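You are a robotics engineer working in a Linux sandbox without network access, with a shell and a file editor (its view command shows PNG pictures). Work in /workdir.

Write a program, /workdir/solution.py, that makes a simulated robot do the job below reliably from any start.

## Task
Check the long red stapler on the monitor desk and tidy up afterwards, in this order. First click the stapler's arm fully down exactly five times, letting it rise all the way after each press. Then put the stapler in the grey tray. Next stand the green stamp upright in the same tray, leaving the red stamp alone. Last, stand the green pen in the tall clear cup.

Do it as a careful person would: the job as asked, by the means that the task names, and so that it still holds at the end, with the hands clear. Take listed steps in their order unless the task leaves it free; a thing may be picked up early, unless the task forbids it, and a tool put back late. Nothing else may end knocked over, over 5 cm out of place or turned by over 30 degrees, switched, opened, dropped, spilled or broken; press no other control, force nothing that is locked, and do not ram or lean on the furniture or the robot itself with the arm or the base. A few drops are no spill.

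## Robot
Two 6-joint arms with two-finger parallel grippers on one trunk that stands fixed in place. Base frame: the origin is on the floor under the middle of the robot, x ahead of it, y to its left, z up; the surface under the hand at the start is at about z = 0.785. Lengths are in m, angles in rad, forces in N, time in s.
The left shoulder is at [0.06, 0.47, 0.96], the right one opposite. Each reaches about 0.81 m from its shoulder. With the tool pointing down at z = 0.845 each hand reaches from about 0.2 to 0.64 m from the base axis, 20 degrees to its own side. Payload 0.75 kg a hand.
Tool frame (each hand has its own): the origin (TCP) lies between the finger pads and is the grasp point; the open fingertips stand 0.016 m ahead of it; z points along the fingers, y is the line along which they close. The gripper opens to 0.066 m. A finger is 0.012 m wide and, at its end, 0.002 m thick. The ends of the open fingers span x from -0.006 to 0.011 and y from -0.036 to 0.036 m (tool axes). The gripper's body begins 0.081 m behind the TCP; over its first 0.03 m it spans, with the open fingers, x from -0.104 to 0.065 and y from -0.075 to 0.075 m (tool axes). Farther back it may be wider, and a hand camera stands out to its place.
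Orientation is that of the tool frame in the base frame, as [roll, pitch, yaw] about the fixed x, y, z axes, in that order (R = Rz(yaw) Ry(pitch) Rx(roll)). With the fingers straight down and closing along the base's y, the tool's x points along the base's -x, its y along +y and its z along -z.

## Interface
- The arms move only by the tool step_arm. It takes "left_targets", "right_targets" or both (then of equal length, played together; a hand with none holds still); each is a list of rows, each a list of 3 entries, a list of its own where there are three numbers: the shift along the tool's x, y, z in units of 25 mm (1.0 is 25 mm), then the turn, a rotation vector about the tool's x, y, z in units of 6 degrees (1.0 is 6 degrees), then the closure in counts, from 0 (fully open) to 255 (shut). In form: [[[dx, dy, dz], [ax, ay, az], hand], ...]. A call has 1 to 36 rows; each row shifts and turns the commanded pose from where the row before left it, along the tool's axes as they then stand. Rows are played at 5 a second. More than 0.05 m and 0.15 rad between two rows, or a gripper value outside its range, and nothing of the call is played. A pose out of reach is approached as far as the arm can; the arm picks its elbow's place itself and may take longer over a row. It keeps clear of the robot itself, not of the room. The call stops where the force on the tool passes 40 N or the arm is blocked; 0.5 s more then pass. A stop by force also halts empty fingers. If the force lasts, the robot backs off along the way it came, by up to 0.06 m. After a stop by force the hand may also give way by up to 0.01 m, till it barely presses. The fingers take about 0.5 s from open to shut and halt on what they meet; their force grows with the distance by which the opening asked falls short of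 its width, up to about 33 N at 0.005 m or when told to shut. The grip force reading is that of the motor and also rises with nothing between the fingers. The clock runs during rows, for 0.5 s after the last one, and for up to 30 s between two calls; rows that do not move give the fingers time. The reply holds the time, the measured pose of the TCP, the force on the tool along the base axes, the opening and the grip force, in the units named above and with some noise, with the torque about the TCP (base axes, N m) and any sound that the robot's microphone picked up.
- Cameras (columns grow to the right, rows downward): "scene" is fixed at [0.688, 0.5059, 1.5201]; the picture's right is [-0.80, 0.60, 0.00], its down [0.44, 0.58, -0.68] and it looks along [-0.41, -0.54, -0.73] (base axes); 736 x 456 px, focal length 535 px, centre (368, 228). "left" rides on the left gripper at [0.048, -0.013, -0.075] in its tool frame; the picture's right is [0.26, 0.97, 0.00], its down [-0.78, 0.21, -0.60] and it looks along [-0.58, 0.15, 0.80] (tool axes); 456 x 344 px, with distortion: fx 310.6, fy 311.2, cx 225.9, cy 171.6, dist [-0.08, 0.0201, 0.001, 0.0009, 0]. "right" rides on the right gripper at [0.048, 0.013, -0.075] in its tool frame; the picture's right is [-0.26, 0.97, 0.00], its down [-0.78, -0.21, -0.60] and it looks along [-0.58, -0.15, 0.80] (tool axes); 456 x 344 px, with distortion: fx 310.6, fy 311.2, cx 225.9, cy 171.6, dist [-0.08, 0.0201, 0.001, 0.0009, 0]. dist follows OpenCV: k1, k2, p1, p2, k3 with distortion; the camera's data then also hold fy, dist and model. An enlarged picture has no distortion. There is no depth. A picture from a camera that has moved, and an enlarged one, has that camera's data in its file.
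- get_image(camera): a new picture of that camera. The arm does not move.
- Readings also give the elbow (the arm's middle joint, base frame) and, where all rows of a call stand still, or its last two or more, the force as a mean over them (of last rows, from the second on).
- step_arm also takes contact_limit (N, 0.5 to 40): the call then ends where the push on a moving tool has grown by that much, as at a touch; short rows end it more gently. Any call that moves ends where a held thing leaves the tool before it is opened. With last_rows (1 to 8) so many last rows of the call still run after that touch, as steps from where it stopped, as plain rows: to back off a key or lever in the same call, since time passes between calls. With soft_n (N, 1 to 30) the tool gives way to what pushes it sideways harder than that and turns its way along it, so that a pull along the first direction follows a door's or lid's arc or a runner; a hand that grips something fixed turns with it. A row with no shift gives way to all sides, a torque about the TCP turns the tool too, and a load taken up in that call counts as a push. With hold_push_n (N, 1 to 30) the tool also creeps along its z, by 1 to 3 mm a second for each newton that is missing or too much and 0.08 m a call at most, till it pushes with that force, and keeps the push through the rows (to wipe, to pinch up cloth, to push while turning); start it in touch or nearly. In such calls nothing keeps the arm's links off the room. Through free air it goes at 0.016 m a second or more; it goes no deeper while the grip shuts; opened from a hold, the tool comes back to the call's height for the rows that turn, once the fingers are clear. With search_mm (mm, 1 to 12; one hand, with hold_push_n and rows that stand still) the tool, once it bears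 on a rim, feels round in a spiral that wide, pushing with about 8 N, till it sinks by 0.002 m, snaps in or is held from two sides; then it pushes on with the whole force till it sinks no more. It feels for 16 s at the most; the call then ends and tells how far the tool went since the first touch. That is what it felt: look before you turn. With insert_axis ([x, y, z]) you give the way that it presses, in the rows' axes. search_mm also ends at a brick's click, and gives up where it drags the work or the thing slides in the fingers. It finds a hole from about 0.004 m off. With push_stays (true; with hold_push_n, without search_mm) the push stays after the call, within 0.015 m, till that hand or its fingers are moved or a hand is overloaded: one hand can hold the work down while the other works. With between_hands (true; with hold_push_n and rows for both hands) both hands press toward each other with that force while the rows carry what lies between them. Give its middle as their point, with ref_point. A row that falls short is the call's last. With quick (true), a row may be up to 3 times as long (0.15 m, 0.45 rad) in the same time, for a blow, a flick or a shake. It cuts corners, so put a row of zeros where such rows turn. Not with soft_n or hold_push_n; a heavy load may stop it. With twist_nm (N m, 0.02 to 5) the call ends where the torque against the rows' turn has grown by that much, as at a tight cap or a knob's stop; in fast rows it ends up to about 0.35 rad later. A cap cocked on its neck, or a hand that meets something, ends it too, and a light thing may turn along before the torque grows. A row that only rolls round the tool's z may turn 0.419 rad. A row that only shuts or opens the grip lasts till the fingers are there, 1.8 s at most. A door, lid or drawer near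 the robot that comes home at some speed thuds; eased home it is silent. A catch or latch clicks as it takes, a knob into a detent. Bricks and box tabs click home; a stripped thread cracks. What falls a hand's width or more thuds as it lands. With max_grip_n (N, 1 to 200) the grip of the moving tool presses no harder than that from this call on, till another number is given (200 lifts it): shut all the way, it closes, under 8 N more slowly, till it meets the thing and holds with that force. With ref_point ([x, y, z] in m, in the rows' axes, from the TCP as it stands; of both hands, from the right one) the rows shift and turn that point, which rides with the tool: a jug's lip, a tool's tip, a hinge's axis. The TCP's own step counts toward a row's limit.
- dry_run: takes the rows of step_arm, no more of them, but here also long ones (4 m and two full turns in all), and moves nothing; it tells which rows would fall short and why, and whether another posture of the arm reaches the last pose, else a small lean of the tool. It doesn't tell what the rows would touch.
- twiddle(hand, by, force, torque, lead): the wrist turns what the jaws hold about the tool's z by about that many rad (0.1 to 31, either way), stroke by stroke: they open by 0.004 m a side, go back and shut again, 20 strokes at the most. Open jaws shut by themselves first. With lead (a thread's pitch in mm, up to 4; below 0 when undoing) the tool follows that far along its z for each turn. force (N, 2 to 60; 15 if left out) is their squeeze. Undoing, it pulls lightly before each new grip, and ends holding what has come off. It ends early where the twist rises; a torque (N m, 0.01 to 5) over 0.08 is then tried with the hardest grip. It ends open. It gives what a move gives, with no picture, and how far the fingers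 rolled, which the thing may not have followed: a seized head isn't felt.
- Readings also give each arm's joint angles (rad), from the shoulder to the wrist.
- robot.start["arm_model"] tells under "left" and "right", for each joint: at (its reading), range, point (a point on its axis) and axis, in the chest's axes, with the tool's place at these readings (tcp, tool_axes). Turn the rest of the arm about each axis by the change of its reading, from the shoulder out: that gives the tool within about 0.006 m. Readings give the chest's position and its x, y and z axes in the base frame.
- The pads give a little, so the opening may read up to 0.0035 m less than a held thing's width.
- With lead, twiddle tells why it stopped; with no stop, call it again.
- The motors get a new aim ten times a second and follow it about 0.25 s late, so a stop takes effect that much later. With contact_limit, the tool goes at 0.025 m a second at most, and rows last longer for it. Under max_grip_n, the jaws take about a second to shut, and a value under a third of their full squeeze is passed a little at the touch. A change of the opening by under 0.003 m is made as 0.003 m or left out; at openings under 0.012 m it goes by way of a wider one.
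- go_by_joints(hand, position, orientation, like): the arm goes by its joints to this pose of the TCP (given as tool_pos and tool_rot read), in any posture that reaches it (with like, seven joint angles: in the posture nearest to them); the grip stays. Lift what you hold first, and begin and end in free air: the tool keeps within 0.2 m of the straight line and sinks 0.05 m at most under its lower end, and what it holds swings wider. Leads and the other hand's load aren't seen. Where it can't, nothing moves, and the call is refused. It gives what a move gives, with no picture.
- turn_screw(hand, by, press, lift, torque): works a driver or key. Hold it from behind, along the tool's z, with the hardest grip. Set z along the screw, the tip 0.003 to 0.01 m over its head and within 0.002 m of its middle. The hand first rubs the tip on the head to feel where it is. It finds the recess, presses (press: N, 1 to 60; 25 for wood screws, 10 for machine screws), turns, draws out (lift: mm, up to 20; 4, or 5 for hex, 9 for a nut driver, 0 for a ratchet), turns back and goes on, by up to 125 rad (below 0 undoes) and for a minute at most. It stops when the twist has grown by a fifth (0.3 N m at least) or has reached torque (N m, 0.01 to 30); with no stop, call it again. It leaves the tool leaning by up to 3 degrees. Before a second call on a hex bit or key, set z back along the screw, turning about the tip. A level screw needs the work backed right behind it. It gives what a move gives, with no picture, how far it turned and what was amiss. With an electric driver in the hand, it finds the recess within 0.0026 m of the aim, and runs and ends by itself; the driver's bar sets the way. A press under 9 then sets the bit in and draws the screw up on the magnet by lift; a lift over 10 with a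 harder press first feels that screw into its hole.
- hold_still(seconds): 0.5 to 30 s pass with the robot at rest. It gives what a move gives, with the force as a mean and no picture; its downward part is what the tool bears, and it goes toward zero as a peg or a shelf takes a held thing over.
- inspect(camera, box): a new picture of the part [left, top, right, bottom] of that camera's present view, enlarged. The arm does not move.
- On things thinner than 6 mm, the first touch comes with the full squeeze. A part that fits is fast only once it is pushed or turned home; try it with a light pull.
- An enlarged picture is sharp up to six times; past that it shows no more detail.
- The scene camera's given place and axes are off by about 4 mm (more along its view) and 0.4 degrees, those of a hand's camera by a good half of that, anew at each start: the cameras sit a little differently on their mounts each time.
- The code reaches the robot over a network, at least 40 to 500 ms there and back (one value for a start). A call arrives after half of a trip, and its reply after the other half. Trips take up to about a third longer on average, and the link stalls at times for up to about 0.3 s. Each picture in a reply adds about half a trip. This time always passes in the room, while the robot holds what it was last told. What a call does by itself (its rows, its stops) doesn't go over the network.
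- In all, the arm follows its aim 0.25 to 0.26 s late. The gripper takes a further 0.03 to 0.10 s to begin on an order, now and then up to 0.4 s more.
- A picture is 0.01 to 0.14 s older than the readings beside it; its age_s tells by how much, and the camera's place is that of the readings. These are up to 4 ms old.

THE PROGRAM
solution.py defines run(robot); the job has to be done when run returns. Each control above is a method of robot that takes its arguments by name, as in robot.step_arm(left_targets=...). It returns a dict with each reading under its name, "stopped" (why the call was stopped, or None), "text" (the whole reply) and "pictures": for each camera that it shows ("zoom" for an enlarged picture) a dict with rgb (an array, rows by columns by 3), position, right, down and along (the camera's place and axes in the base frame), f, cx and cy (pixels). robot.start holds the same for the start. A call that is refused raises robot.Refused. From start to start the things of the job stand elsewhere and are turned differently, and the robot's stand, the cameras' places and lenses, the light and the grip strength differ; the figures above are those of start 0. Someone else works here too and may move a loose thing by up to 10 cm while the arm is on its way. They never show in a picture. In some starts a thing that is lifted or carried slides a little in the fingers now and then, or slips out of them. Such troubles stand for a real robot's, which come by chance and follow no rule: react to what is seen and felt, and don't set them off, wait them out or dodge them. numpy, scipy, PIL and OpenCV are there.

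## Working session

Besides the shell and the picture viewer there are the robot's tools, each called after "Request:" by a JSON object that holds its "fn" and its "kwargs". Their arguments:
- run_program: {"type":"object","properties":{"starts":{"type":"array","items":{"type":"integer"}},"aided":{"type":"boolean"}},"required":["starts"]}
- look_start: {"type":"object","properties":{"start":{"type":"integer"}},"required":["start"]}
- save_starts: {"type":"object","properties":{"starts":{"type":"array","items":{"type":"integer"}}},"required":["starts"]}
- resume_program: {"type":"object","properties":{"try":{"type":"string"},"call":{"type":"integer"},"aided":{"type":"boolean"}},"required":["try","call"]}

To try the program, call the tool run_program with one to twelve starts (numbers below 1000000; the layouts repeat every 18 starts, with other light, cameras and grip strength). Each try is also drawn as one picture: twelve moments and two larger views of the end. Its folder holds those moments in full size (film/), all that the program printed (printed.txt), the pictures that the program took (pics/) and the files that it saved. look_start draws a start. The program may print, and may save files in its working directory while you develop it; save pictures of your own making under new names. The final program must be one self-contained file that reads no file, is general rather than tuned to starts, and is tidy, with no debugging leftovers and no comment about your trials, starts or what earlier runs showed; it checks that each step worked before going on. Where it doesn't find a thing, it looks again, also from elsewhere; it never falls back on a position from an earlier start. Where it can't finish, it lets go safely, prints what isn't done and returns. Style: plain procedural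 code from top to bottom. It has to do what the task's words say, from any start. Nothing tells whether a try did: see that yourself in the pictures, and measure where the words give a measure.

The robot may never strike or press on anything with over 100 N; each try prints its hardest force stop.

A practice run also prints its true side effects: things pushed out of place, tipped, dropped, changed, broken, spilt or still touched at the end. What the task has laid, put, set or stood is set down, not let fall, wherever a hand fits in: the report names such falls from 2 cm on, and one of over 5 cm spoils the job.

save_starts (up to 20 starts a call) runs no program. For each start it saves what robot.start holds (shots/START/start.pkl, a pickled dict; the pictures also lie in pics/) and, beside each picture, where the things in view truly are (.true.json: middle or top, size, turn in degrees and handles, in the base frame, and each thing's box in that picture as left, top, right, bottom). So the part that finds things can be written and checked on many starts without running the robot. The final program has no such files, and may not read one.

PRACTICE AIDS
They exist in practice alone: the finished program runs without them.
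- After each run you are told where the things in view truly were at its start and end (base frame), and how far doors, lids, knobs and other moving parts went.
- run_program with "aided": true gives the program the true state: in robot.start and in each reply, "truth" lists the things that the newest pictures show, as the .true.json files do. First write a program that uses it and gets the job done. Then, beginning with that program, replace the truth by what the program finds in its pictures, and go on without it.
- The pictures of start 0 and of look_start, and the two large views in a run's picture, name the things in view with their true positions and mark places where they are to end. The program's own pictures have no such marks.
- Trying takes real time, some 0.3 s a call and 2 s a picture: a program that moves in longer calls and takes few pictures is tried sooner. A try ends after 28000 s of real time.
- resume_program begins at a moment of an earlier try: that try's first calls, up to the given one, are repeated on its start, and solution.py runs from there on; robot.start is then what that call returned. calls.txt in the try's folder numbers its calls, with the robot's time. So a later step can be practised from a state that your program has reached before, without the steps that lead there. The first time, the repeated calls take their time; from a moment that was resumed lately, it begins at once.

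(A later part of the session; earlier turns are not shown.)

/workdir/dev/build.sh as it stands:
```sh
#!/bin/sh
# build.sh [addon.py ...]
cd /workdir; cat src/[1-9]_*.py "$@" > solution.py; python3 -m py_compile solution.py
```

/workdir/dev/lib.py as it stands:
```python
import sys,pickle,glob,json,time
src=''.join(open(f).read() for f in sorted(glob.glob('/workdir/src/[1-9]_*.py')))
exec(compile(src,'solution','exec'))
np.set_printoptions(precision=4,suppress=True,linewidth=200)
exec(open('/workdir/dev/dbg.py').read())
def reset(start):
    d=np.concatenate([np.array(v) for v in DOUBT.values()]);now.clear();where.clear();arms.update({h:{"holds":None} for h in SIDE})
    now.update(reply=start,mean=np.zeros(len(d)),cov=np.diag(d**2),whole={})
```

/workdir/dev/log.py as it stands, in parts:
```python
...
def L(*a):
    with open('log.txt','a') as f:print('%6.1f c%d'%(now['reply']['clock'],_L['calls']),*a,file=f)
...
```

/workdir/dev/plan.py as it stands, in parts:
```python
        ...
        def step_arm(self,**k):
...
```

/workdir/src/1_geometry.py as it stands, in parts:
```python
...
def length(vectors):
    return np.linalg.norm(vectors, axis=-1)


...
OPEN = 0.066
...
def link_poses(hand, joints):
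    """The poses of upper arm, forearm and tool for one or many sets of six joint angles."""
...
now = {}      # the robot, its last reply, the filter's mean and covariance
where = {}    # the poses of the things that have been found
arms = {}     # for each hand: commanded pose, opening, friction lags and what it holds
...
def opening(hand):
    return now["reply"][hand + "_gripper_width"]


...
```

```bash
cd /workdir; cat src/4_job.py; cat dev/log.py; cat dev/dbg.py
```

```text
# ---------------------------------------------------------------- looking around

DESK_SPOTS = np.array([[0.42, 0.0, DESK], [0.42, 0.2, DESK], [0.4, -0.2, DESK], [0.3, 0.1, DESK], [0.52, 0.05, DESK]])


def watch(hand, point, advance=0.2, swing=0.0, roll=0.0):
    """Aim a hand's camera at a point. With the usual values, the hand stands back out of the way."""
    way = point - shoulder(hand)
    bearing = np.arctan2(way[1], way[0]) + swing
    advance = min(advance, length(way[:2]) - 0.12)
    poses = []
    for back, height in itertools.product((0, 0.04, 0.08), (0, 0.05, -0.05)):
        eye = shoulder(hand) + [0, 0, 0.27 - 0.3 * advance + height]
        eye[:2] += (advance - back) * np.array([np.cos(bearing), np.sin(bearing)])
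        sight = point - eye
        camera = pose_of(eye, y=np.arccos(sight[2] / length(sight)), z=np.arctan2(sight[1], sight[0]))
        poses.append([camera @ pose_of(z=roll) @ pose_of(y=24 * DEG) @ pose_of([-0.048, 0, 0.075])])
    best = choose(hand, np.array(poses), 0.3 * np.arange(len(poses)), OPEN)
    if not best:
        raise RuntimeError(f"the {hand} hand has no place to look from")
    travel(hand, poses[best[0][1]][0])
    set_fingers(hand, OPEN)


def look(name, first=None, wanted=1):
    """Check a thing from one camera after another, till enough of them have seen it in its place.

    Furniture may hide it from the scene camera, so only the hands' cameras can speak against it.
    """
    votes = 0
    for camera in sorted(PICTURE_SIZE, key=lambda camera: camera != first):
        view = close_view(camera, name, where[name]) if votes < wanted else None
        there = verdict(name, measure(view)[name]) if view else None
        votes += (there is True) - (there is False and camera in SIDE)
    return votes > 0


def check_grip(name):
    cameras = sorted(PICTURE_SIZE, key=lambda camera: camera != holder(name))
    views = [close_view(camera, name, where[name]) for camera in cameras]
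    measure_grip(name, [view for view in views if view])


def find(name, needed=True):
    """Make sure where a thing is: check it, or else search for it from one place after another."""
    free, last = [hand for hand in SIDE if not arms[hand]["holds"]], where.get(name)
    if last is not None:
        if look(name):
            return
        for hand in free:
            watch(hand, middle(name))
        loosen(name, RESTING / 4)
        if look(name):
            return
    tour = [(spot, advance, swing) for advance, swing in ((0.2, 0), (0.4, 0.25)) for spot in DESK_SPOTS]
    for stand in [None] + tour:
        cameras = free
        if stand:
            cameras = [min(free, key=lambda hand: length(stand[0] - shoulder(hand)))]
            for hand in set(free) - set(cameras):
                watch(hand, DESK_SPOTS[0])
            watch(cameras[0], *stand)
        views = [take_view(camera) for camera in ["scene"] + cameras]
        for fallen, view in itertools.product((False, True)[:1 + (name in GOAL)], views):
            if search(view, name, fallen) and look(name, wanted=3):
                return
    where.pop(name, None)
    if last is not None:
        believe(name, last, RESTING)
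    if needed:
        raise RuntimeError(f"the {name} is nowhere to be seen")


def check_desk():
    """Find again whatever is no longer where it was."""
    for name, grade in measure(take_view("scene")).items():
        if verdict(name, grade) is False and not holder(name):
            find(name, needed=False)


def fence_off():
    """Keep the arms off the monitor behind the things and the machine to the right of them."""
    spots = np.array([pose[:3, 3] for pose in where.values()]) / MM
    behind, beside = spots[:, 0].max() + 55, spots[:, 1].min() - 140
    monitor = where["green stamp"][1, 3] / MM + 80
    now["furniture"] = [DESK_TOP, PLATFORM,
                        block((behind, 1200), (monitor, 1200), (890, 1500)),
                        block((behind + 100, 1200), (-1200, 1200), (700, 1500)),
                        block((behind - 260, 1200), (-1200, beside), (700, 890)),
                        block((behind - 160, 1200), (-1200, beside), (890, 1500))]
    now["near edge"] = spots[:, 0].min() * MM


def survey():
    """Find the things and calibrate both hands on them."""
    now["whole"] = {camera: take_view(camera) for camera in PICTURE_SIZE}
    names = ["stapler", "green stamp", "tray", "pen", "red stamp", "cup"]
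    for name in names:
        search(now["whole"]["scene"], name)
    for hand in SIDE:
        measure_fingers(now["whole"][hand])
        watch(hand, DESK_SPOTS[0])
    for hand in SIDE:
        for advance, swing, roll in ((0.2, 0, 0), (0.36, 0.3, 0.5), (0.36, -0.3, -0.5), (0.2, 0, 0)):
            watch(hand, DESK_SPOTS[0] + [0, 0.05 * SIDE[hand], 0], advance, swing, roll)
            view = take_view(hand)
            measure(view)
            for name in names:
                if name not in where:
                    search(view, name)
    for name in names:
        if name not in where:
            find(name, needed=name != "red stamp")
    fence_off()


# ---------------------------------------------------------------- clicking the stapler

CLICKS = 5
PRESS_POINT, PRESS_STROKE = np.array([0.041, 0, 0.0585]), np.array([0.004, 0, -0.0158])


def leaning(tilt, turn):
    """The tool pointing down, tilted toward the side that it is turned to."""
    return pose_of(y=(180 - tilt) * DEG, z=turn * DEG)


def on_tips(tool, point, spread):
    """The tool shifted so that its fingertips end at a point; `spread` weighs the lowest corner."""
    tips = placed(tool, np.concatenate(both_fingers(FINGER_END[:4], 0)))
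    weights = np.exp((tips[:, 2].min() - tips[:, 2]) / spread)
    return shifted(tool, point - np.r_[weights @ tips[:, :2] / weights.sum(), tips[:, 2].min()])


def push_to_stop(hand, bottom):
    """Push down till the fingers sink no farther, which has to be at about this pose."""
    lags, heights = arms[hand]["lags"].copy(), []
    reach(hand, shifted(bottom, -5 * MM * UP), tolerance=1)
    arms[hand]["lags"] = lags
    for _ in range(4):
        heights.append(true_tool(hand)[2, 3] - bottom[2, 3])
        if len(heights) > 1 and heights[-2] - heights[-1] < 1.3 * MM and abs(heights[-1]) < 6 * MM:
            return
        if heights[-1] < -6 * MM:
            break
        play(hand, [shifted(arms[hand]["aim"], -k * MM * UP) for k in (2, 4, 4)])
    raise RuntimeError("the stapler's arm was not felt on its stop")


def press(hand, touch):
    """Press the stapler's arm once and count the click, also where the force ends the push down there."""
    bottom = shifted(touch, where["stapler"][:3, :3] @ PRESS_STROKE)
    reach(hand, touch, tolerance=1)
    try:
        push_to_stop(hand, bottom)
    except RuntimeError:
        now["clicks"] += abs(true_tool(hand)[2, 3] - bottom[2, 3]) < 3 * MM
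        raise
    now["clicks"] += 1
    loosen("stapler", RESTING / 6)


def click_stapler():
    find("stapler")
    if now["clicks"] == CLICKS:
        return
    check_desk()
    stances = list(itertools.product(range(0, 50, 5), range(0, 360, 15)))
    touches = np.array([on_tips(leaning(*stance), PRESS_POINT, 1 * MM) for stance in stances])
    sweeps = np.stack([shifted(where["stapler"] @ touches, up * UP) for up in (-0.025, 0, 0.05)], 1)
    costs = np.array([tilt / 30 for tilt, _ in stances])
    plans = [(cost, hand, index) for hand in SIDE for cost, index in choose(hand, sweeps, costs, 0, skip="stapler")]
    if not plans:
        raise RuntimeError("no hand can press the stapler")
    _, hand, index = min(plans)
    watch(OTHER[hand], middle("stapler"))
    travel(hand, sweeps[index, 2])
    if not look("stapler", hand, wanted=2):
        raise RuntimeError("the stapler is not where it was")
    set_fingers(hand, 0)
    while True:
        reach(hand, shifted(where["stapler"] @ touches[index], 12 * MM * UP), tolerance=2 * MM)
        if not look("stapler", OTHER[hand]):
            raise RuntimeError("the stapler is not seen with its arm up")
        if now["clicks"] == CLICKS:
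            break
        press(hand, where["stapler"] @ touches[index])
    reach(hand, shifted(where["stapler"] @ touches[index], 0.05 * UP), GENTLE, 0.01)
    watch(hand, middle("stapler"))


# ---------------------------------------------------------------- tidying up

GOAL = {"stapler": "tray", "green stamp": "tray", "pen": "cup"}
JAWS = {"stapler": 0.056, "green stamp": OPEN, "pen": 0.028}
BACK = 0.05


def grasps(name):
    """Tool poses in a thing's own axes that grip it, as taken and as held, and how much each is disliked.

    Fingers that close askew turn the thing on the desk until it lies flat between them.
    """
    found = []
    if name == "stapler":
        for tilt, turn, skew, along in itertools.product(range(-30, 61, 10), (0, 180), (0, -10, 10, -20, 20),
                                                         (0, -0.025, 0.025)):
            tool = shifted(leaning(tilt, turn), [along, 0, 0.044 + along / 10])
            found.append((tool, skew, (tilt / 45) ** 2 + abs(skew) / 10 + 8 * bool(along)))
    if name == "green stamp":
        steepest, back = (70, 0) if upright(name) else (130, 7 * MM)
        for tilt, turn, skew in itertools.product(range(-steepest, steepest + 1, 10), range(0, 360, 90),
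                                                  (0, -15, 15, -30, 30)):
            tool = shifted(leaning(tilt, turn), [0, 0, 0.052]) @ pose_of([0, 0, -back])
            found.append((tool, skew, (tilt / 60) ** 2 + abs(skew) / 20 + (turn % 180 > 0) * (1 + abs(skew) / 5)))
    if name == "pen":
        # The rubber grip gives a better hold than the end with the clip.
        for tilt, turn, along in itertools.product(range(-40, 51, 10), (0, 180), (-40, -32, 32, 40)):
            tool = on_tips(leaning(tilt, turn), np.array([along, 0, -4.2]) * MM, 4 * MM)
            found.append((tool, 0, (tilt / 50) ** 2 + 3 * (along < 0) + abs(along) / 80))
    held, _, costs = map(np.array, zip(*found))
    vertical = np.r_[0, 0, 0, where[name][2, :3]]
    return np.array([nudged(tool, skew * DEG * vertical) for tool, skew, _ in found]), held, costs


def relay_berths(name):
    """Stops on the desk between the arms, for a thing that no single grasp takes all the way.

    A fallen stamp may also be laid down again, where the arm next to the tray can take it aslant.
    """
    places = itertools.product(now["near edge"] + np.arange(0.04, 0.2, 0.03), np.arange(-0.12, 0.2, 0.03),
                               range(0, 360, 30))
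    spots = np.array([pose_of([x, y, DESK], z=turn * DEG) for x, y, turn in places
                      if floor_under(name, [x, y, DESK]) == DESK])
    costs = 4 + (np.max([length(spots[:, :2, 3] - shoulder(hand)[:2]) for hand in SIDE], axis=0) - 0.5) / 0.04
    usual, *fallen = resting_poses(name, name == "green stamp" and not upright(name))
    found = list(zip(spots @ usual, costs))
    for rest in fallen:
        hand = min(SIDE, key=lambda hand: length(shoulder(hand) - middle("tray")))
        aslant = spots @ shifted(leaning(45, 0), [-0.02, 0, 0.022])
        found += [(spots[index] @ rest, cost + 6)
                  for cost, index in choose(hand, aslant[:, None], costs, OPEN, count=40, skip=name)]
    return map(np.array, zip(*found))


def berths(name, relay):
    """Where a thing may be set down, in the axes of its goal, and how much each place is disliked."""
    goal, hull = where[GOAL[name]], np.concatenate([skin(corners, 0.02) for corners in BLOCKS[name]])
    if relay:
        poses, costs = relay_berths(name)
    elif name == "pen":
        poses = goal @ [pose_of([0, 0, CUP_FLOOR + 0.072], y=end * DEG, z=turn * DEG)
                        for end in (90, -90) for turn in range(0, 360, 15)]
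        costs = np.zeros(len(poses))
    else:
        rows = (-42, -34, 34, 42) if name == "stapler" else range(-45, 46, 15)
        places = itertools.product(range(-60, 61, 20), rows, range(0, 360, 10 if name == "stapler" else 30))
        poses = np.array([pose_of([x * MM, y * MM, TRAY_FLOOR], z=turn * DEG) for x, y, turn in places])
        poses = goal @ poses[(np.abs(placed(poses, hull)[..., :2]) < TRAY_INSIDE - 12 * MM).all((1, 2))]
        costs = 20 * np.maximum(now["near edge"] + 0.08 - poses[:, 0, 3], 0)
    for other in set(where) - {name, None if relay else GOAL[name]}:
        points = within(other, placed(poses, hull))
        free = np.min([gap_to(corners, points).min(1) for corners in BLOCKS[other]], axis=0) > 0.022
        poses, costs = poses[free], costs[free]
    return np.linalg.inv(goal) @ poses, costs


def hover_height(name, relay):
    return 0.095 if name == "pen" and not relay else 0.035


def best_berth(hand, name, grip, relay, poses, costs):
    """The cheapest of these berths for a thing held like this, as a list of one (cost, index) or none."""
    tools = where[GOAL[name]] @ poses @ np.linalg.inv(grip)
    hover = hover_height(name, relay)
    sweeps = np.stack([shifted(tools, hover * UP), tools, tools @ pose_of([0, 0, -BACK])], 1)
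    costs = costs + strain(hand, joints_for(hand, sweeps[:, 2]))
    return choose(hand, sweeps[:, :2], costs, JAWS[name], load=name, grip=grip)


def plan_grasp(name):
    """The hand and grasp that serve best for both taking a thing and setting it down."""
    tools, held, costs = grasps(name)
    taken = where[name] @ tools
    sweeps = np.stack([taken @ pose_of([0, 0, -back]) for back in (BACK, BACK / 2, 0)], 1)
    # With the fingers one above the other, a grip would tip the thing or lean on the desk.
    costs = np.where(np.abs(taken[:, 2, 1]) < 0.45, costs, np.inf)
    takes = [(cost, hand, index) for hand in SIDE for cost, index in choose(
        hand, sweeps, costs + strain(hand, joints_for(hand, shifted(taken, 0.03 * UP))) / 4, JAWS[name], count=14)]
    plans = []
    for relay in (False, True):
        places = berths(name, relay)
        for cost, hand, index in sorted(takes):
            if not plans or cost + places[1].min(initial=99) < min(plans)[0]:
                plans += [(cost + more, hand, index, relay)
                          for more, _ in best_berth(hand, name, np.linalg.inv(held[index]), relay, *places)]
    if not plans:
        raise RuntimeError(f"no hand can take the {name}")
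    _, hand, index, relay = min(plans)
    return hand, tools[index], held[index], relay


def pick_up(name):
    hand, grasp, held, relay = plan_grasp(name)
    watch(OTHER[hand], middle(name))
    set_fingers(hand, JAWS[name])
    travel(hand, where[name] @ grasp @ pose_of([0, 0, -BACK]))
    for back, wanted in ((0.022, 2), (0, 1)):
        if not look(name, hand, wanted):
            raise RuntimeError(f"the {name} is not where it was")
        reach(hand, where[name] @ grasp @ pose_of([0, 0, -back]))
    width = np.ptp(placed(np.linalg.inv(grasp), PARTS[name][0][1])[:, 1])
    set_fingers(hand, 0, stages=3)
    if not 4 * MM < opening(hand) < width + 6 * MM:
        raise RuntimeError(f"the fingers missed the {name}")
    grip = np.linalg.inv(true_tool(hand)) @ where[name] @ grasp @ np.linalg.inv(held)
    arms[hand].update({"holds": name, "grip": grip, "held width": opening(hand), "relay": relay})
    reach(hand, shifted(true_tool(hand), 0.025 * UP), tolerance=0.01)


def set_down(name):
    hand, goal = holder(name), GOAL[name]
    arm, relay = arms[hand], arms[hand]["relay"]
    check_grip(name)
    if not relay:
        watch(OTHER[hand], middle(goal))
        find(goal)
    poses, costs = berths(name, relay)
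    best = best_berth(hand, name, arm["grip"], relay, poses, costs)
    if not best:
        arm["relay"] = not relay
        raise RuntimeError(f"the {name} can't be set down as it is held")

    def over_berth(height):
        return shifted(where[goal] @ poses[best[0][1]] @ np.linalg.inv(arm["grip"]), height * UP)

    hover = hover_height(name, relay)
    if relay:
        watch(OTHER[hand], over_berth(0)[:3, 3])
    travel(hand, over_berth(hover))
    for heights in ((hover, hover - 0.025), (hover - 0.025, 0)):
        if not (relay or look(goal)):
            raise RuntimeError(f"the {goal} is not where it was")
        check_grip(name)
        for height in heights:
            reach(hand, over_berth(height))
    arm["holds"] = None
    set_fingers(hand, JAWS[name], stages=3)
    loosen(name, ASKEW / 2 if name == "pen" and not relay else RESTING / 4)
    loosen(goal, RESTING / 6)
    reach(hand, true_tool(hand) @ pose_of([0, 0, -BACK]), tolerance=0.01)
    watch(hand, middle(name))


def in_place(name):
    """Whether a thing, as last seen, stands in its tray or cup."""
    if name == "pen":
        low, high = sorted(within("cup", placed(where[name], np.array([[-0.07, 0, 0], [0.07, 0, 0]]))), key=lambda end: end[2])
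        return length(low[:2]) < 0.02 and low[2] < 0.02 and high[2] > 0.11
    corners = within("tray", placed(where[name], np.concatenate(BLOCKS[name])))
    return (np.abs(corners[:, :2]) < TRAY_INSIDE + 6 * MM).all() and where[name][2, 2] > np.cos(6 * DEG)


def tidy(name):
    for _ in range(5):
        if not holder(name):
            find(GOAL[name])
            find(name)
            if in_place(name):
                return
            check_desk()
            pick_up(name)
        set_down(name)
    raise RuntimeError(f"the {name} does not stay in the {GOAL[name]}")


def back_off():
    """Draw each hand a little away from whatever it was doing."""
    for hand, arm in arms.items():
        tool = true_tool(hand)
        if tool[2, 3] > DESK + 0.2:
            continue
        if arm["holds"]:
            reach(hand, shifted(tool, 0.02 * UP), tolerance=0.01)
        else:
            if opening(hand) > 3 * MM:
                set_fingers(hand, OPEN)
            reach(hand, tool @ pose_of([0, 0, -BACK]), tolerance=0.01)
            watch(hand, DESK_SPOTS[0])


def let_go(hand):
    """Set down what a hand holds, on a free place or else right below, and stand back."""
    arm = arms[hand]
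    arm["relay"] = True
    if arm["holds"] and not attempt(set_down, arm["holds"]) and arm["holds"]:
        corners = placed(where[arm["holds"]], np.concatenate(BLOCKS[arm["holds"]]))
        drop = corners[:, 2].min() - floor_under(arm["holds"], corners.mean(0))
        arm["holds"] = None
        reach(hand, shifted(true_tool(hand), -drop * UP), tolerance=3 * MM)
    back_off()


def succeeds(step, *arguments):
    try:
        step(*arguments)
    except (RuntimeError, now["robot"].Refused) as trouble:
        print(f"Trouble: {trouble}.")
        return False
    return True


def attempt(step, *arguments):
    """Do a step, backing off and beginning it anew after trouble; False if it keeps failing."""
    for setbacks in range(10):
        now["whim"] = max(setbacks - 1, 0)
        if succeeds(step, *arguments):
            return True
        succeeds(back_off)
    return False


def run(robot):
    doubt = np.concatenate(list(DOUBT.values()))
    where.clear()
    now.update(robot=robot, reply=robot.start, mean=np.zeros(len(doubt)), cov=np.diag(doubt ** 2),
               clicks=0, furniture=[DESK_TOP, PLATFORM], dice=np.random.default_rng(0), whim=0)
    for hand in SIDE:
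        arms[hand] = {"aim": read_tool(hand), "width": OPEN, "lags": FIRST_LAGS.copy(),
                      "holds": None, "grip": None}
    steps = [("find the things", survey), ("click the stapler five times", click_stapler)]
    steps += [(f"put the {name} in the {goal}", tidy, name) for name, goal in GOAL.items()]
    steps += [(f"see that the {name} has stayed", tidy, name) for name in GOAL]
    while steps and attempt(*steps[0][1:]):
        steps.pop(0)
    if steps:
        for hand in SIDE:
            attempt(let_go, hand)
    print("Not done: " + "; ".join(step[0] for step in steps) + "." if steps else "All done.")

# ---- dev logger
import time as _t
np.set_printoptions(precision=1,suppress=True,linewidth=250)
_L={'n':0,'g':{},'truth':[],'calls':0}
def L(*a):
    with open('log.txt','a') as f:print('%6.1f c%d'%(now['reply']['clock'],_L['calls']),*a,file=f)
def _wrap(name,after=None,before=None):
    f=globals()[name]
    def g(*a,**k):
        if before:before(*a,**k)
        try:r=f(*a,**k)
        except RuntimeError as e:
            if not getattr(e,'seen',0):e.seen=1;L('!!',name,e)
            raise
        if after:after(r,*a,**k)
        return r
    globals()[name]=g
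def _fit(r,v,n):_L['g'].update(r[2])
_wrap('fit',_fit)
def _rel(n):
    tp=true_poses(_L['truth']);ref=[m for m in ('red stamp','tray','cup') if m in tp and m in where]
    if n not in tp or not ref:return ''
    off=np.mean([where[m][:3,3]-tp[m][:3,3] for m in ref],0);return str((where[n][:2,3]-tp[n][:2,3]-off[:2])*1e3)
def _meas(r,v):
    _L['n']+=1;g=r;r={n:verdict(n,g[n]) for n in g}
    L(' see v%03d'%_L['n'],v['camera'],'f%.0f'%v['f'],' '.join('%s%s%.0f/%.0f'%(n[:3],{True:'+',False:'-',None:'?'}[r[n]],g[n]['met']*100,g[n]['seen']*100) for n in r if g[n]['seen']))
    im=draw(v);cv2.imwrite('v%03d.jpg'%_L['n'],(255*(im[:,:,::-1]/255.)**.7).astype(np.uint8),[1,85])
_S=[]
def _snap(v):
    _S.append(dict(n=_L['n']+1,pic=v.get('pic'),view={k:x for k,x in v.items() if k not in('rgb','maps','hidden')},hidden=cv2.imencode('.png',v['hidden'])[1],where={k:x.copy() for k,x in where.items()},mean=now['mean'].copy(),cov=now['cov'].copy(),arms={h:dict(a) for h,a in arms.items()},reply={k:x for k,x in now['reply'].items() if k not in('pictures','truth','text','arm_model')},env={k:now.get(k) for k in('furniture','near edge','clicks')}))
_wrap('measure',_meas,_snap)
def _tv(r,*a,**k):
    if r:r['pic']=_L.get('pics')
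_wrap('take_view',_tv)
def _reach(r,h,tool,*a,**k):
    m=twist_between(true_tool(h),tool);L(' reach',h[0],tool[:3,3]*1e3,'miss',m[:3]*1e3,'%.1fdeg'%(length(m[3:])/DEG),'F',np.array(now['reply'][h+'_wrist_force']),'w%.1f'%(opening(h)*1e3))
_wrap('reach',_reach)
def _trav(r,h,tool):
    m=twist_between(true_tool(h),tool);L(' travel',h[0],tool[:3,3]*1e3,'miss',m[:3]*1e3,'%.1fdeg'%(length(m[3:])/DEG),'q',true_joints(h),'w%.1f'%(opening(h)*1e3))
_wrap('travel',_trav)
def _play(r,h,aims):
    if now.get('pressing'):L('   z %.1f'%(true_tool(h)[2,3]*1e3),true_tool(h)[:2,3]*1e3,'aim-read %.1f'%((arms[h]['aim'][2,3]-read_tool(h)[2,3])*1e3),np.array(now['reply'][h+'_wrist_force']))
_wrap('play',_play)
_wrap('press',lambda r,h,t:(now.update(pressing=0),L('click',now['clicks'])),lambda h,t:(now.update(pressing=1),L('press',h,'touch z %.1f'%(t[2,3]*1e3))))
_wrap('set_fingers',lambda r,h,w,stages=1:stages>1 and L(' fingers',h[0],w,'->%.1f'%(opening(h)*1e3),now['reply'][h+'_grasp_force']))
_wrap('search',lambda r,v,n,fallen=False:L(' search',v['camera'],n,fallen,r,where[n][:3,3]*1e3 if r else ''))
_wrap('plan_grasp',lambda r,n:L('PLAN',n,r[0],'tilt %.0f turn %.0f'%(-np.arcsin(r[1][2,0])/DEG,np.arctan2(-r[1][0,1],r[1][1,1])/DEG),r[1][:3,3]*1e3,'RELAY'*r[3]))
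_G={}
def _lookb(n,*a,**k):_G['p']=where[n].copy()
def _look(r,n,*a,**k):
    d=twist_between(_G['p'],where[n]);L(' look',n,r,'moved',d[:3]*1e3,d[3:]/DEG,'at',where[n][:3,3]*1e3,'err',_rel(n) if not holder(n) else 'held')
_wrap('look',_look,_lookb)
_wrap('measure_grip',lambda r,n,v:L(' look',n,True,'moved',*[x for x in twist_between(_G['g'],arms[holder(n)]['grip']).reshape(2,3)*[[1e3],[57.3]]],'TCP in thing',np.linalg.inv(arms[holder(n)]['grip'])[:3,3]*1e3,'held'),lambda n,v:_G.update(g=arms[holder(n)]['grip']))
for _n in ['survey','click_stapler','tidy','pick_up','set_down','back_off','find']:
    _wrap(_n,None,lambda *a,_n=_n,**k:L('==',_n,*a))
_run=run
class _R:
    def __init__(s,r):s.r=r;s.start=r.start;s.Refused=r.Refused
    def __getattr__(s,n):
        def f(**k):
            _L['calls']+=1;r=getattr(s.r,n)(**k)
            if n=='inspect':_L['pics']=_L.get('pics',0)+1
            if r.get('truth'):_L['truth']=r['truth']+_L['truth'][:40]
            if r.get('stopped') or 'sound' in r['text']:L('TEXT',r.get('stopped'),[l for l in r['text'].split('\n') if not l.startswith(('left_','right_','chest','clock','right joints','left joints'))])
            return r
        return f
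def true_poses(things):
    out={}
    for n,N in TN.items():
        for t in things[::-1]:
            if t['name']==N and 'centre' in t: out[n]=pose_of([*t['centre'][:2],DESK])
    return out
def run(robot):
    t=_t.process_time()
    try:_run(_R(robot))
    finally:
        import pickle;pickle.dump(_S,open('snaps.pkl','wb'))
    L('END cpu %.0f'%(_t.process_time()-t),{h:now['mean'][SLOT[h,'zeros']]/DEG for h in SIDE})
TN={'stapler':'stapler','green stamp':'passed stamp','red stamp':'reject stamp','pen':'pen','tray':'scrap tray','cup':'tall sample cup'}
def true_poses(things):
    out={}
    for n,N in TN.items():
        for t in things:
            if t['name']==N and 'centre' in t: out[n]=pose_of([*t['centre'][:2],DESK+0.005*(n=='pen')],z=(t['yaw']+180*(n=='stapler'))*DEG)
    return out
def draw(view,poses=None,sc=1):
    im=cv2.resize(view['rgb'],None,fx=sc,fy=sc,interpolation=cv2.INTER_CUBIC).copy();eye=camera_pose(view,now['mean'])
    for c in cv2.findContours(cv2.resize(view['hidden'],None,fx=sc,fy=sc),1,1)[0]:cv2.polylines(im,[c],True,(0,120,255),1)
    for n,X in (poses or where).items():
        for k,P in PARTS[n]:
            px,d=project(view,eye,placed(X,P))
            if d.min()>0.015:cv2.polylines(im,[np.round(((cv2.convexHull(px.astype(np.float32))+.5)*sc-.5)*16).astype(np.int32)],True,(255,255,0),1,cv2.LINE_AA,4)
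    return im
def perr(n,T):
    t=twist_between(T,where[n]);a=t[5]/DEG
    if n in('tray','green stamp','red stamp'):a=(np.arctan2(where[n][1,0],where[n][0,0])-np.arctan2(T[1,0],T[0,0]))/DEG;a=(a+90)%180-90
    return '%s %.1f %.1f %.1f|%.0f'%(n,*(t[:3]*1e3),0 if n=='cup' else a)
```

```bash
cd /workdir; cat dev/plan.py; cat dev/sumlog.py; ls runs | tail -30; time python3 dev/plan.py 2>&1 | tail -80
```

```text
from lib import *
import lib
def fake(s,rng=None):
    st=pickle.load(open(f'shots/{s}/start.pkl','rb'));reset(dict(st))
    tp=true_poses(sum([json.load(open(f'shots/{s}/pics/000_{c}.true.json'))['things'] for c in('scene','left','right')],[]))
    tp.setdefault('red stamp',shifted(tp['green stamp'],[-.03,.27,0]))
    for n,p in tp.items():believe(n,p,RESTING)
    class R:
        Refused=KeyError
        def step_arm(self,**k):
            r=dict(now['reply'],stopped=None)
            for h in SIDE:
                if h+'_targets' in k:
                    rows=k[h+'_targets'];assert len(rows)<=36
                    for sh,tu,g in rows:
                        assert length(np.array(sh))<=2 and length(np.array(tu))*6*DEG<=.15
                        T=self.T[h];T=T@nudged(np.eye(4),np.r_[np.array(sh)*.025,np.array(tu)*6*DEG]);self.T[h]=T
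                    r[h+'_tool_pos']=T[:3,3];r[h+'_tool_rot']=Rotation.from_matrix(T[:3,:3]).as_euler('xyz');w=OPEN*(1-g/255)
                    n=now.get('target');
                    if n: w=max(w,{'stapler':.037,'pen':.01,'green stamp':.024}[n])
                    r[h+'_gripper_width']=w;self.calls+=1;self.rows+=len(rows)
            return r
    rb=R();rb.T={h:read_tool(h) for h in SIDE};rb.calls=rb.rows=0
    FIRST_LAGS[:]=0
    now.update(robot=rb,clicks=0,whim=0,dice=np.random.default_rng(0))
    for h in SIDE:arms[h]={"aim": read_tool(h), "width": OPEN, "lags": FIRST_LAGS.copy(), "holds": None, "grip": None}
    fence_off()
    return rb
lib.look=lambda *a,**k:True;lib.find=lambda n:None;lib.check_grip=lambda n:None;lib.check_desk=lambda:None
def fpress(hand,touch):
    if now['clicks']==0:print('press',hand[0],'tilt %.0f'%(np.arccos(-touch[2,2])/DEG),'q3 %.1f'%joints_for(hand,touch)[2],end=' | ')
    now['clicks']=5
lib.press=fpress
_pg=plan_grasp
def pg(name):
    t=time.time();h,g,hl,r=_pg(name);T=where[name]@g;now['target']=name;now['grab']=1
    print(name[-5:],h[0],'tilt %.0f'%(np.arcsin(g[2,0])/DEG*-1),'turn %.0f'%(np.arctan2(-g[0,1],g[1,1])/DEG),'@%.0f'%(g[0,3]*1e3)*(name=='pen'),'RELAY'*r,'q3 %.1f'%joints_for(h,T)[2],end=' | ');return h,g,hl,r
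lib.plan_grasp=pg
if __name__=='__main__':
  for s in [int(a) for a in sys.argv[1:]] or range(18):
    rb=fake(s);print(s,end=' ');t=time.time()
    try:
        for h in SIDE:watch(h,DESK_SPOTS[0])
        for h in SIDE:
            for a in ((0.36, 0.3, 0.5), (0.36, -0.3, -0.5), (0.2, 0, 0)):watch(h,DESK_SPOTS[0] + [0, 0.05 * SIDE[h], 0],*a)
        click_stapler()
        for n in GOAL:tidy(n)
    except RuntimeError as e:print('!!!',e,end=' ')
    print(rb.calls,rb.rows,'%.0fs'%(time.time()-t))
import sys,re,glob,numpy as np
for d in sorted(glob.glob('/workdir/runs/%s_start*'%sys.argv[1]),key=lambda s:int(s.split('start')[1])):
    if len(sys.argv)>2 and d.split('start')[1] not in sys.argv[2:]:continue
    try:T=open(d+'/log.txt').read().split('\n')
    except:continue
    out=[];F=0;ws=[];hold=False;q='';mv=[0,0];z=[]
    def flush():
        global F,ws,mv
        if out and (ws or F):out[-1]+=' q3=%s F%.0f w%s slid%.0f/%.0f'%(q,F,'>'.join(ws),*mv)
        F=0;ws=[];mv=[0,0]
    grab=False
    for l in T:
        m=re.search(r'PLAN (.*) (left|right) tilt (\S+) turn (\S+) \[ *(\S+).*\] (\w*)',l)
        if m:flush();out.append('%s %s t%s/%s%s%s'%(m[1][-5:],m[2][0],m[3],m[4],' @'+m[5] if m[1]=='pen' else '',' RELAY'*bool(m[6])));grab=0;q=''
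        if 'press ' in l and not out:out.append('press '+l.split('press ')[1][0])
        m=re.search(r'F \[(.*?)\] w(\S+)',l) or re.search(r'aim-read \S+ \[(.*?)\]()',l)
        if m:
            F=max(F,np.linalg.norm(np.array(m[1].split(),float)))
            if hold and (not ws or abs(float(ws[-1])-float(m[2]))>.45):ws.append(m[2])
        m=re.search(r'travel . \[(.*?)\].* q \[(.*?)\]',l)
        if m and float(m[1].split()[2])<1000 and not hold and (grab==0 or not out):q=m[2].split()[2];grab=1
        if ' fingers ' in l and '->' in l:hold=' 0 ->' in l
        m=re.search(r'look .* moved \[(.*?)\] \[(.*?)\].*held',l)
        if m:mv=[max(a,np.linalg.norm(np.array(b.split(),float))) for a,b in zip(mv,m.groups())]
        if '!!' in l:flush();hold=False;out.append('!!'+l.split('!!')[1][:48])
    flush();print(d.split('start')[1],' | '.join(out),T[-2][:16] if 'END' in T[-2] else 'NOEND')
007_start8
008_start0
008_start10
008_start12
008_start13
008_start14
008_start15
008_start16
008_start17
008_start2
008_start3
008_start7
008_start9
009_start14
009_start16
009_start8
010_start14
010_start16
011_start14
011_start16
011_start18
011_start19
011_start20
011_start21
011_start22
011_start23
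011_start24
011_start25
011_start26
011_start29
solution:803: UserWarning: Gimbal lock detected. Setting third angle to zero since it is not possible to uniquely determine all angles.
solution:908: UserWarning: Gimbal lock detected. Setting third angle to zero since it is not possible to uniquely determine all angles.
0 press l tilt 15 q3 1.1 | apler r tilt 30 turn -0   q3 0.9 | stamp l tilt 50 turn 90  RELAY q3 1.0 | stamp r tilt -20 turn -0   q3 1.2 | pen l tilt 10 turn -0 @-30  q3 1.8 | 104 1028 25s
1 press l tilt 0 q3 1.2 | apler l tilt 10 turn 180  RELAY q3 1.3 | apler r tilt 0 turn 180   q3 1.0 | stamp l tilt -50 turn -90  RELAY q3 1.0 | stamp r tilt -10 turn -0   q3 1.0 | pen l tilt 20 turn 180 @32  q3 1.9 | 126 1189 25s
2 press r tilt 20 q3 1.2 | apler r tilt -30 turn 180   q3 1.4 | stamp r tilt -40 turn -15   q3 0.9 | pen l tilt 10 turn 180 @30  q3 2.0 | 84 865 16s
3 press r tilt 0 q3 1.4 | apler r tilt 0 turn 180   q3 1.3 | stamp r tilt 30 turn 180   q3 0.9 | pen l tilt 10 turn 180 @30  q3 1.8 | 85 799 13s
4 press l tilt 15 q3 1.3 | apler r tilt -20 turn 180   q3 1.2 | stamp r tilt -40 turn -15   q3 0.9 | pen l tilt 10 turn 180 @30  q3 2.1 | 86 878 14s
5 press l tilt 0 q3 1.3 | apler r tilt -10 turn -0   q3 1.1 | stamp r tilt -30 turn -0   q3 0.9 | pen l tilt 10 turn 180 @30  q3 2.0 | 84 812 14s
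6 press r tilt 10 q3 1.2 | apler r tilt -20 turn -0   q3 1.1 | stamp r tilt -50 turn -90   q3 0.9 | pen l tilt 10 turn 180 @30  q3 2.0 | 83 840 17s
7 press l tilt 5 q3 1.2 | apler r tilt -30 turn -0   q3 1.0 | stamp l tilt 40 turn 90   q3 0.8 | pen l tilt 10 turn -0 @42  q3 1.9 | 83 807 13s
8 press l tilt 5 q3 1.2 | apler r tilt -10 turn 180   q3 0.9 | stamp r tilt -40 turn -15   q3 0.9 | pen l tilt 10 turn 180 @30  q3 2.0 | 88 924 23s
9 press r tilt 0 q3 1.3 | apler r tilt -20 turn -0   q3 1.4 | stamp r tilt 50 turn 165  RELAY q3 1.1 | stamp r tilt -30 turn -0   q3 1.3 | pen l tilt 10 turn 180 @30  q3 2.1 | 102 968 22s
10 press r tilt 5 q3 1.2 | apler r tilt 0 turn -0   q3 1.3 | stamp r tilt 30 turn 150   q3 0.8 | pen l tilt 10 turn 180 @30  q3 1.3 | 83 775 16s
11 press r tilt 5 q3 1.2 | apler r tilt 10 turn 180   q3 1.2 | stamp r tilt -30 turn -0   q3 0.9 | pen l tilt -20 turn -0 @46  q3 1.5 | 84 772 19s
12 press l tilt 25 q3 1.2 | apler l tilt 10 turn -0  RELAY q3 1.2 | apler r tilt 0 turn -0   q3 1.2 | stamp r tilt 40 turn 165   q3 0.9 | pen l tilt 10 turn 180 @30  q3 2.1 | 106 959 22s
13 press l tilt 25 q3 1.3 | apler l tilt 20 turn -0  RELAY q3 1.2 | apler r tilt -20 turn -0   q3 1.3 | stamp r tilt 50 turn 165  RELAY q3 1.1 | stamp r tilt -20 turn -0   q3 1.3 | pen l tilt 10 turn 180 @30  q3 2.0 | 123 1152 23s
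14 press r tilt 15 q3 1.2 | apler r tilt 20 turn 180   q3 0.9 | stamp l tilt 60 turn 30  RELAY q3 1.1 | stamp r tilt 10 turn 180   q3 1.2 | pen l tilt -10 turn -0 @37  q3 1.3 | 101 901 18s
15 press r tilt 25 q3 1.2 | apler r tilt 30 turn 180   q3 1.0 | stamp r tilt -30 turn -15   q3 0.9 | pen l tilt 10 turn -0 @42  q3 1.9 | 84 917 19s
16 press r tilt 25 q3 1.2 | apler r tilt -30 turn -0   q3 0.7 | stamp l tilt 50 turn 90   q3 0.6 | pen l tilt 0 turn -0 @43  q3 1.3 | 85 848 12s
17 press r tilt 30 q3 1.2 | apler l tilt 10 turn -0  RELAY q3 0.8 | apler r tilt 10 turn 180   q3 1.2 | stamp r tilt -40 turn -90   q3 0.7 | pen l tilt 10 turn 180 @30  q3 1.7 | 105 915 18s
real	5m29.689s
user	5m18.639s
sys	0m8.200s
```

```bash
cd /workdir; cat > dev/x_drop.py <<'EOF'

# ---- dev: let each thing go once while it is carried, to exercise the recovery
_D={'done':set(),'n':0}
_follow0=follow
def follow(hand,path,pace):
    name=arms[hand]['holds']
    if name and name not in _D['done'] and _D.get('travel'):
        rng=np.random.default_rng(int(now['robot'].start['left_tool_pos'][0]*1e4)+len(name))
        if len(path)>6 and length(np.diff(link_poses(hand,path[[0,-1]])[2][:,:2,3],axis=0))>0.03:
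            k=int(len(path)*rng.uniform(.15,.6))+2
            _follow0(hand,path[:k],pace);_D['done'].add(name);L('DROP',name,where[name][:3,3]*1e3)
            w=int(255*(1-min(opening(hand)+.012,OPEN)/OPEN))
            now['robot'].step_arm(**{hand+'_targets':[[[0,0,0],[0,0,0],w]]*3+[[[0,0,0],[0,0,0],255]]*3})
            path=path[k-1:]
            if len(path)<2:path=np.r_[path,path]
    return _follow0(hand,path,pace)
_travel0=travel
def travel(hand,tool):
    _D['travel']=1
    try:return _travel0(hand,tool)
    finally:_D['travel']=0
EOF
dev/build.sh dev/dbg.py dev/log.py dev/x_drop.py; echo ok
```

```text
ok
```

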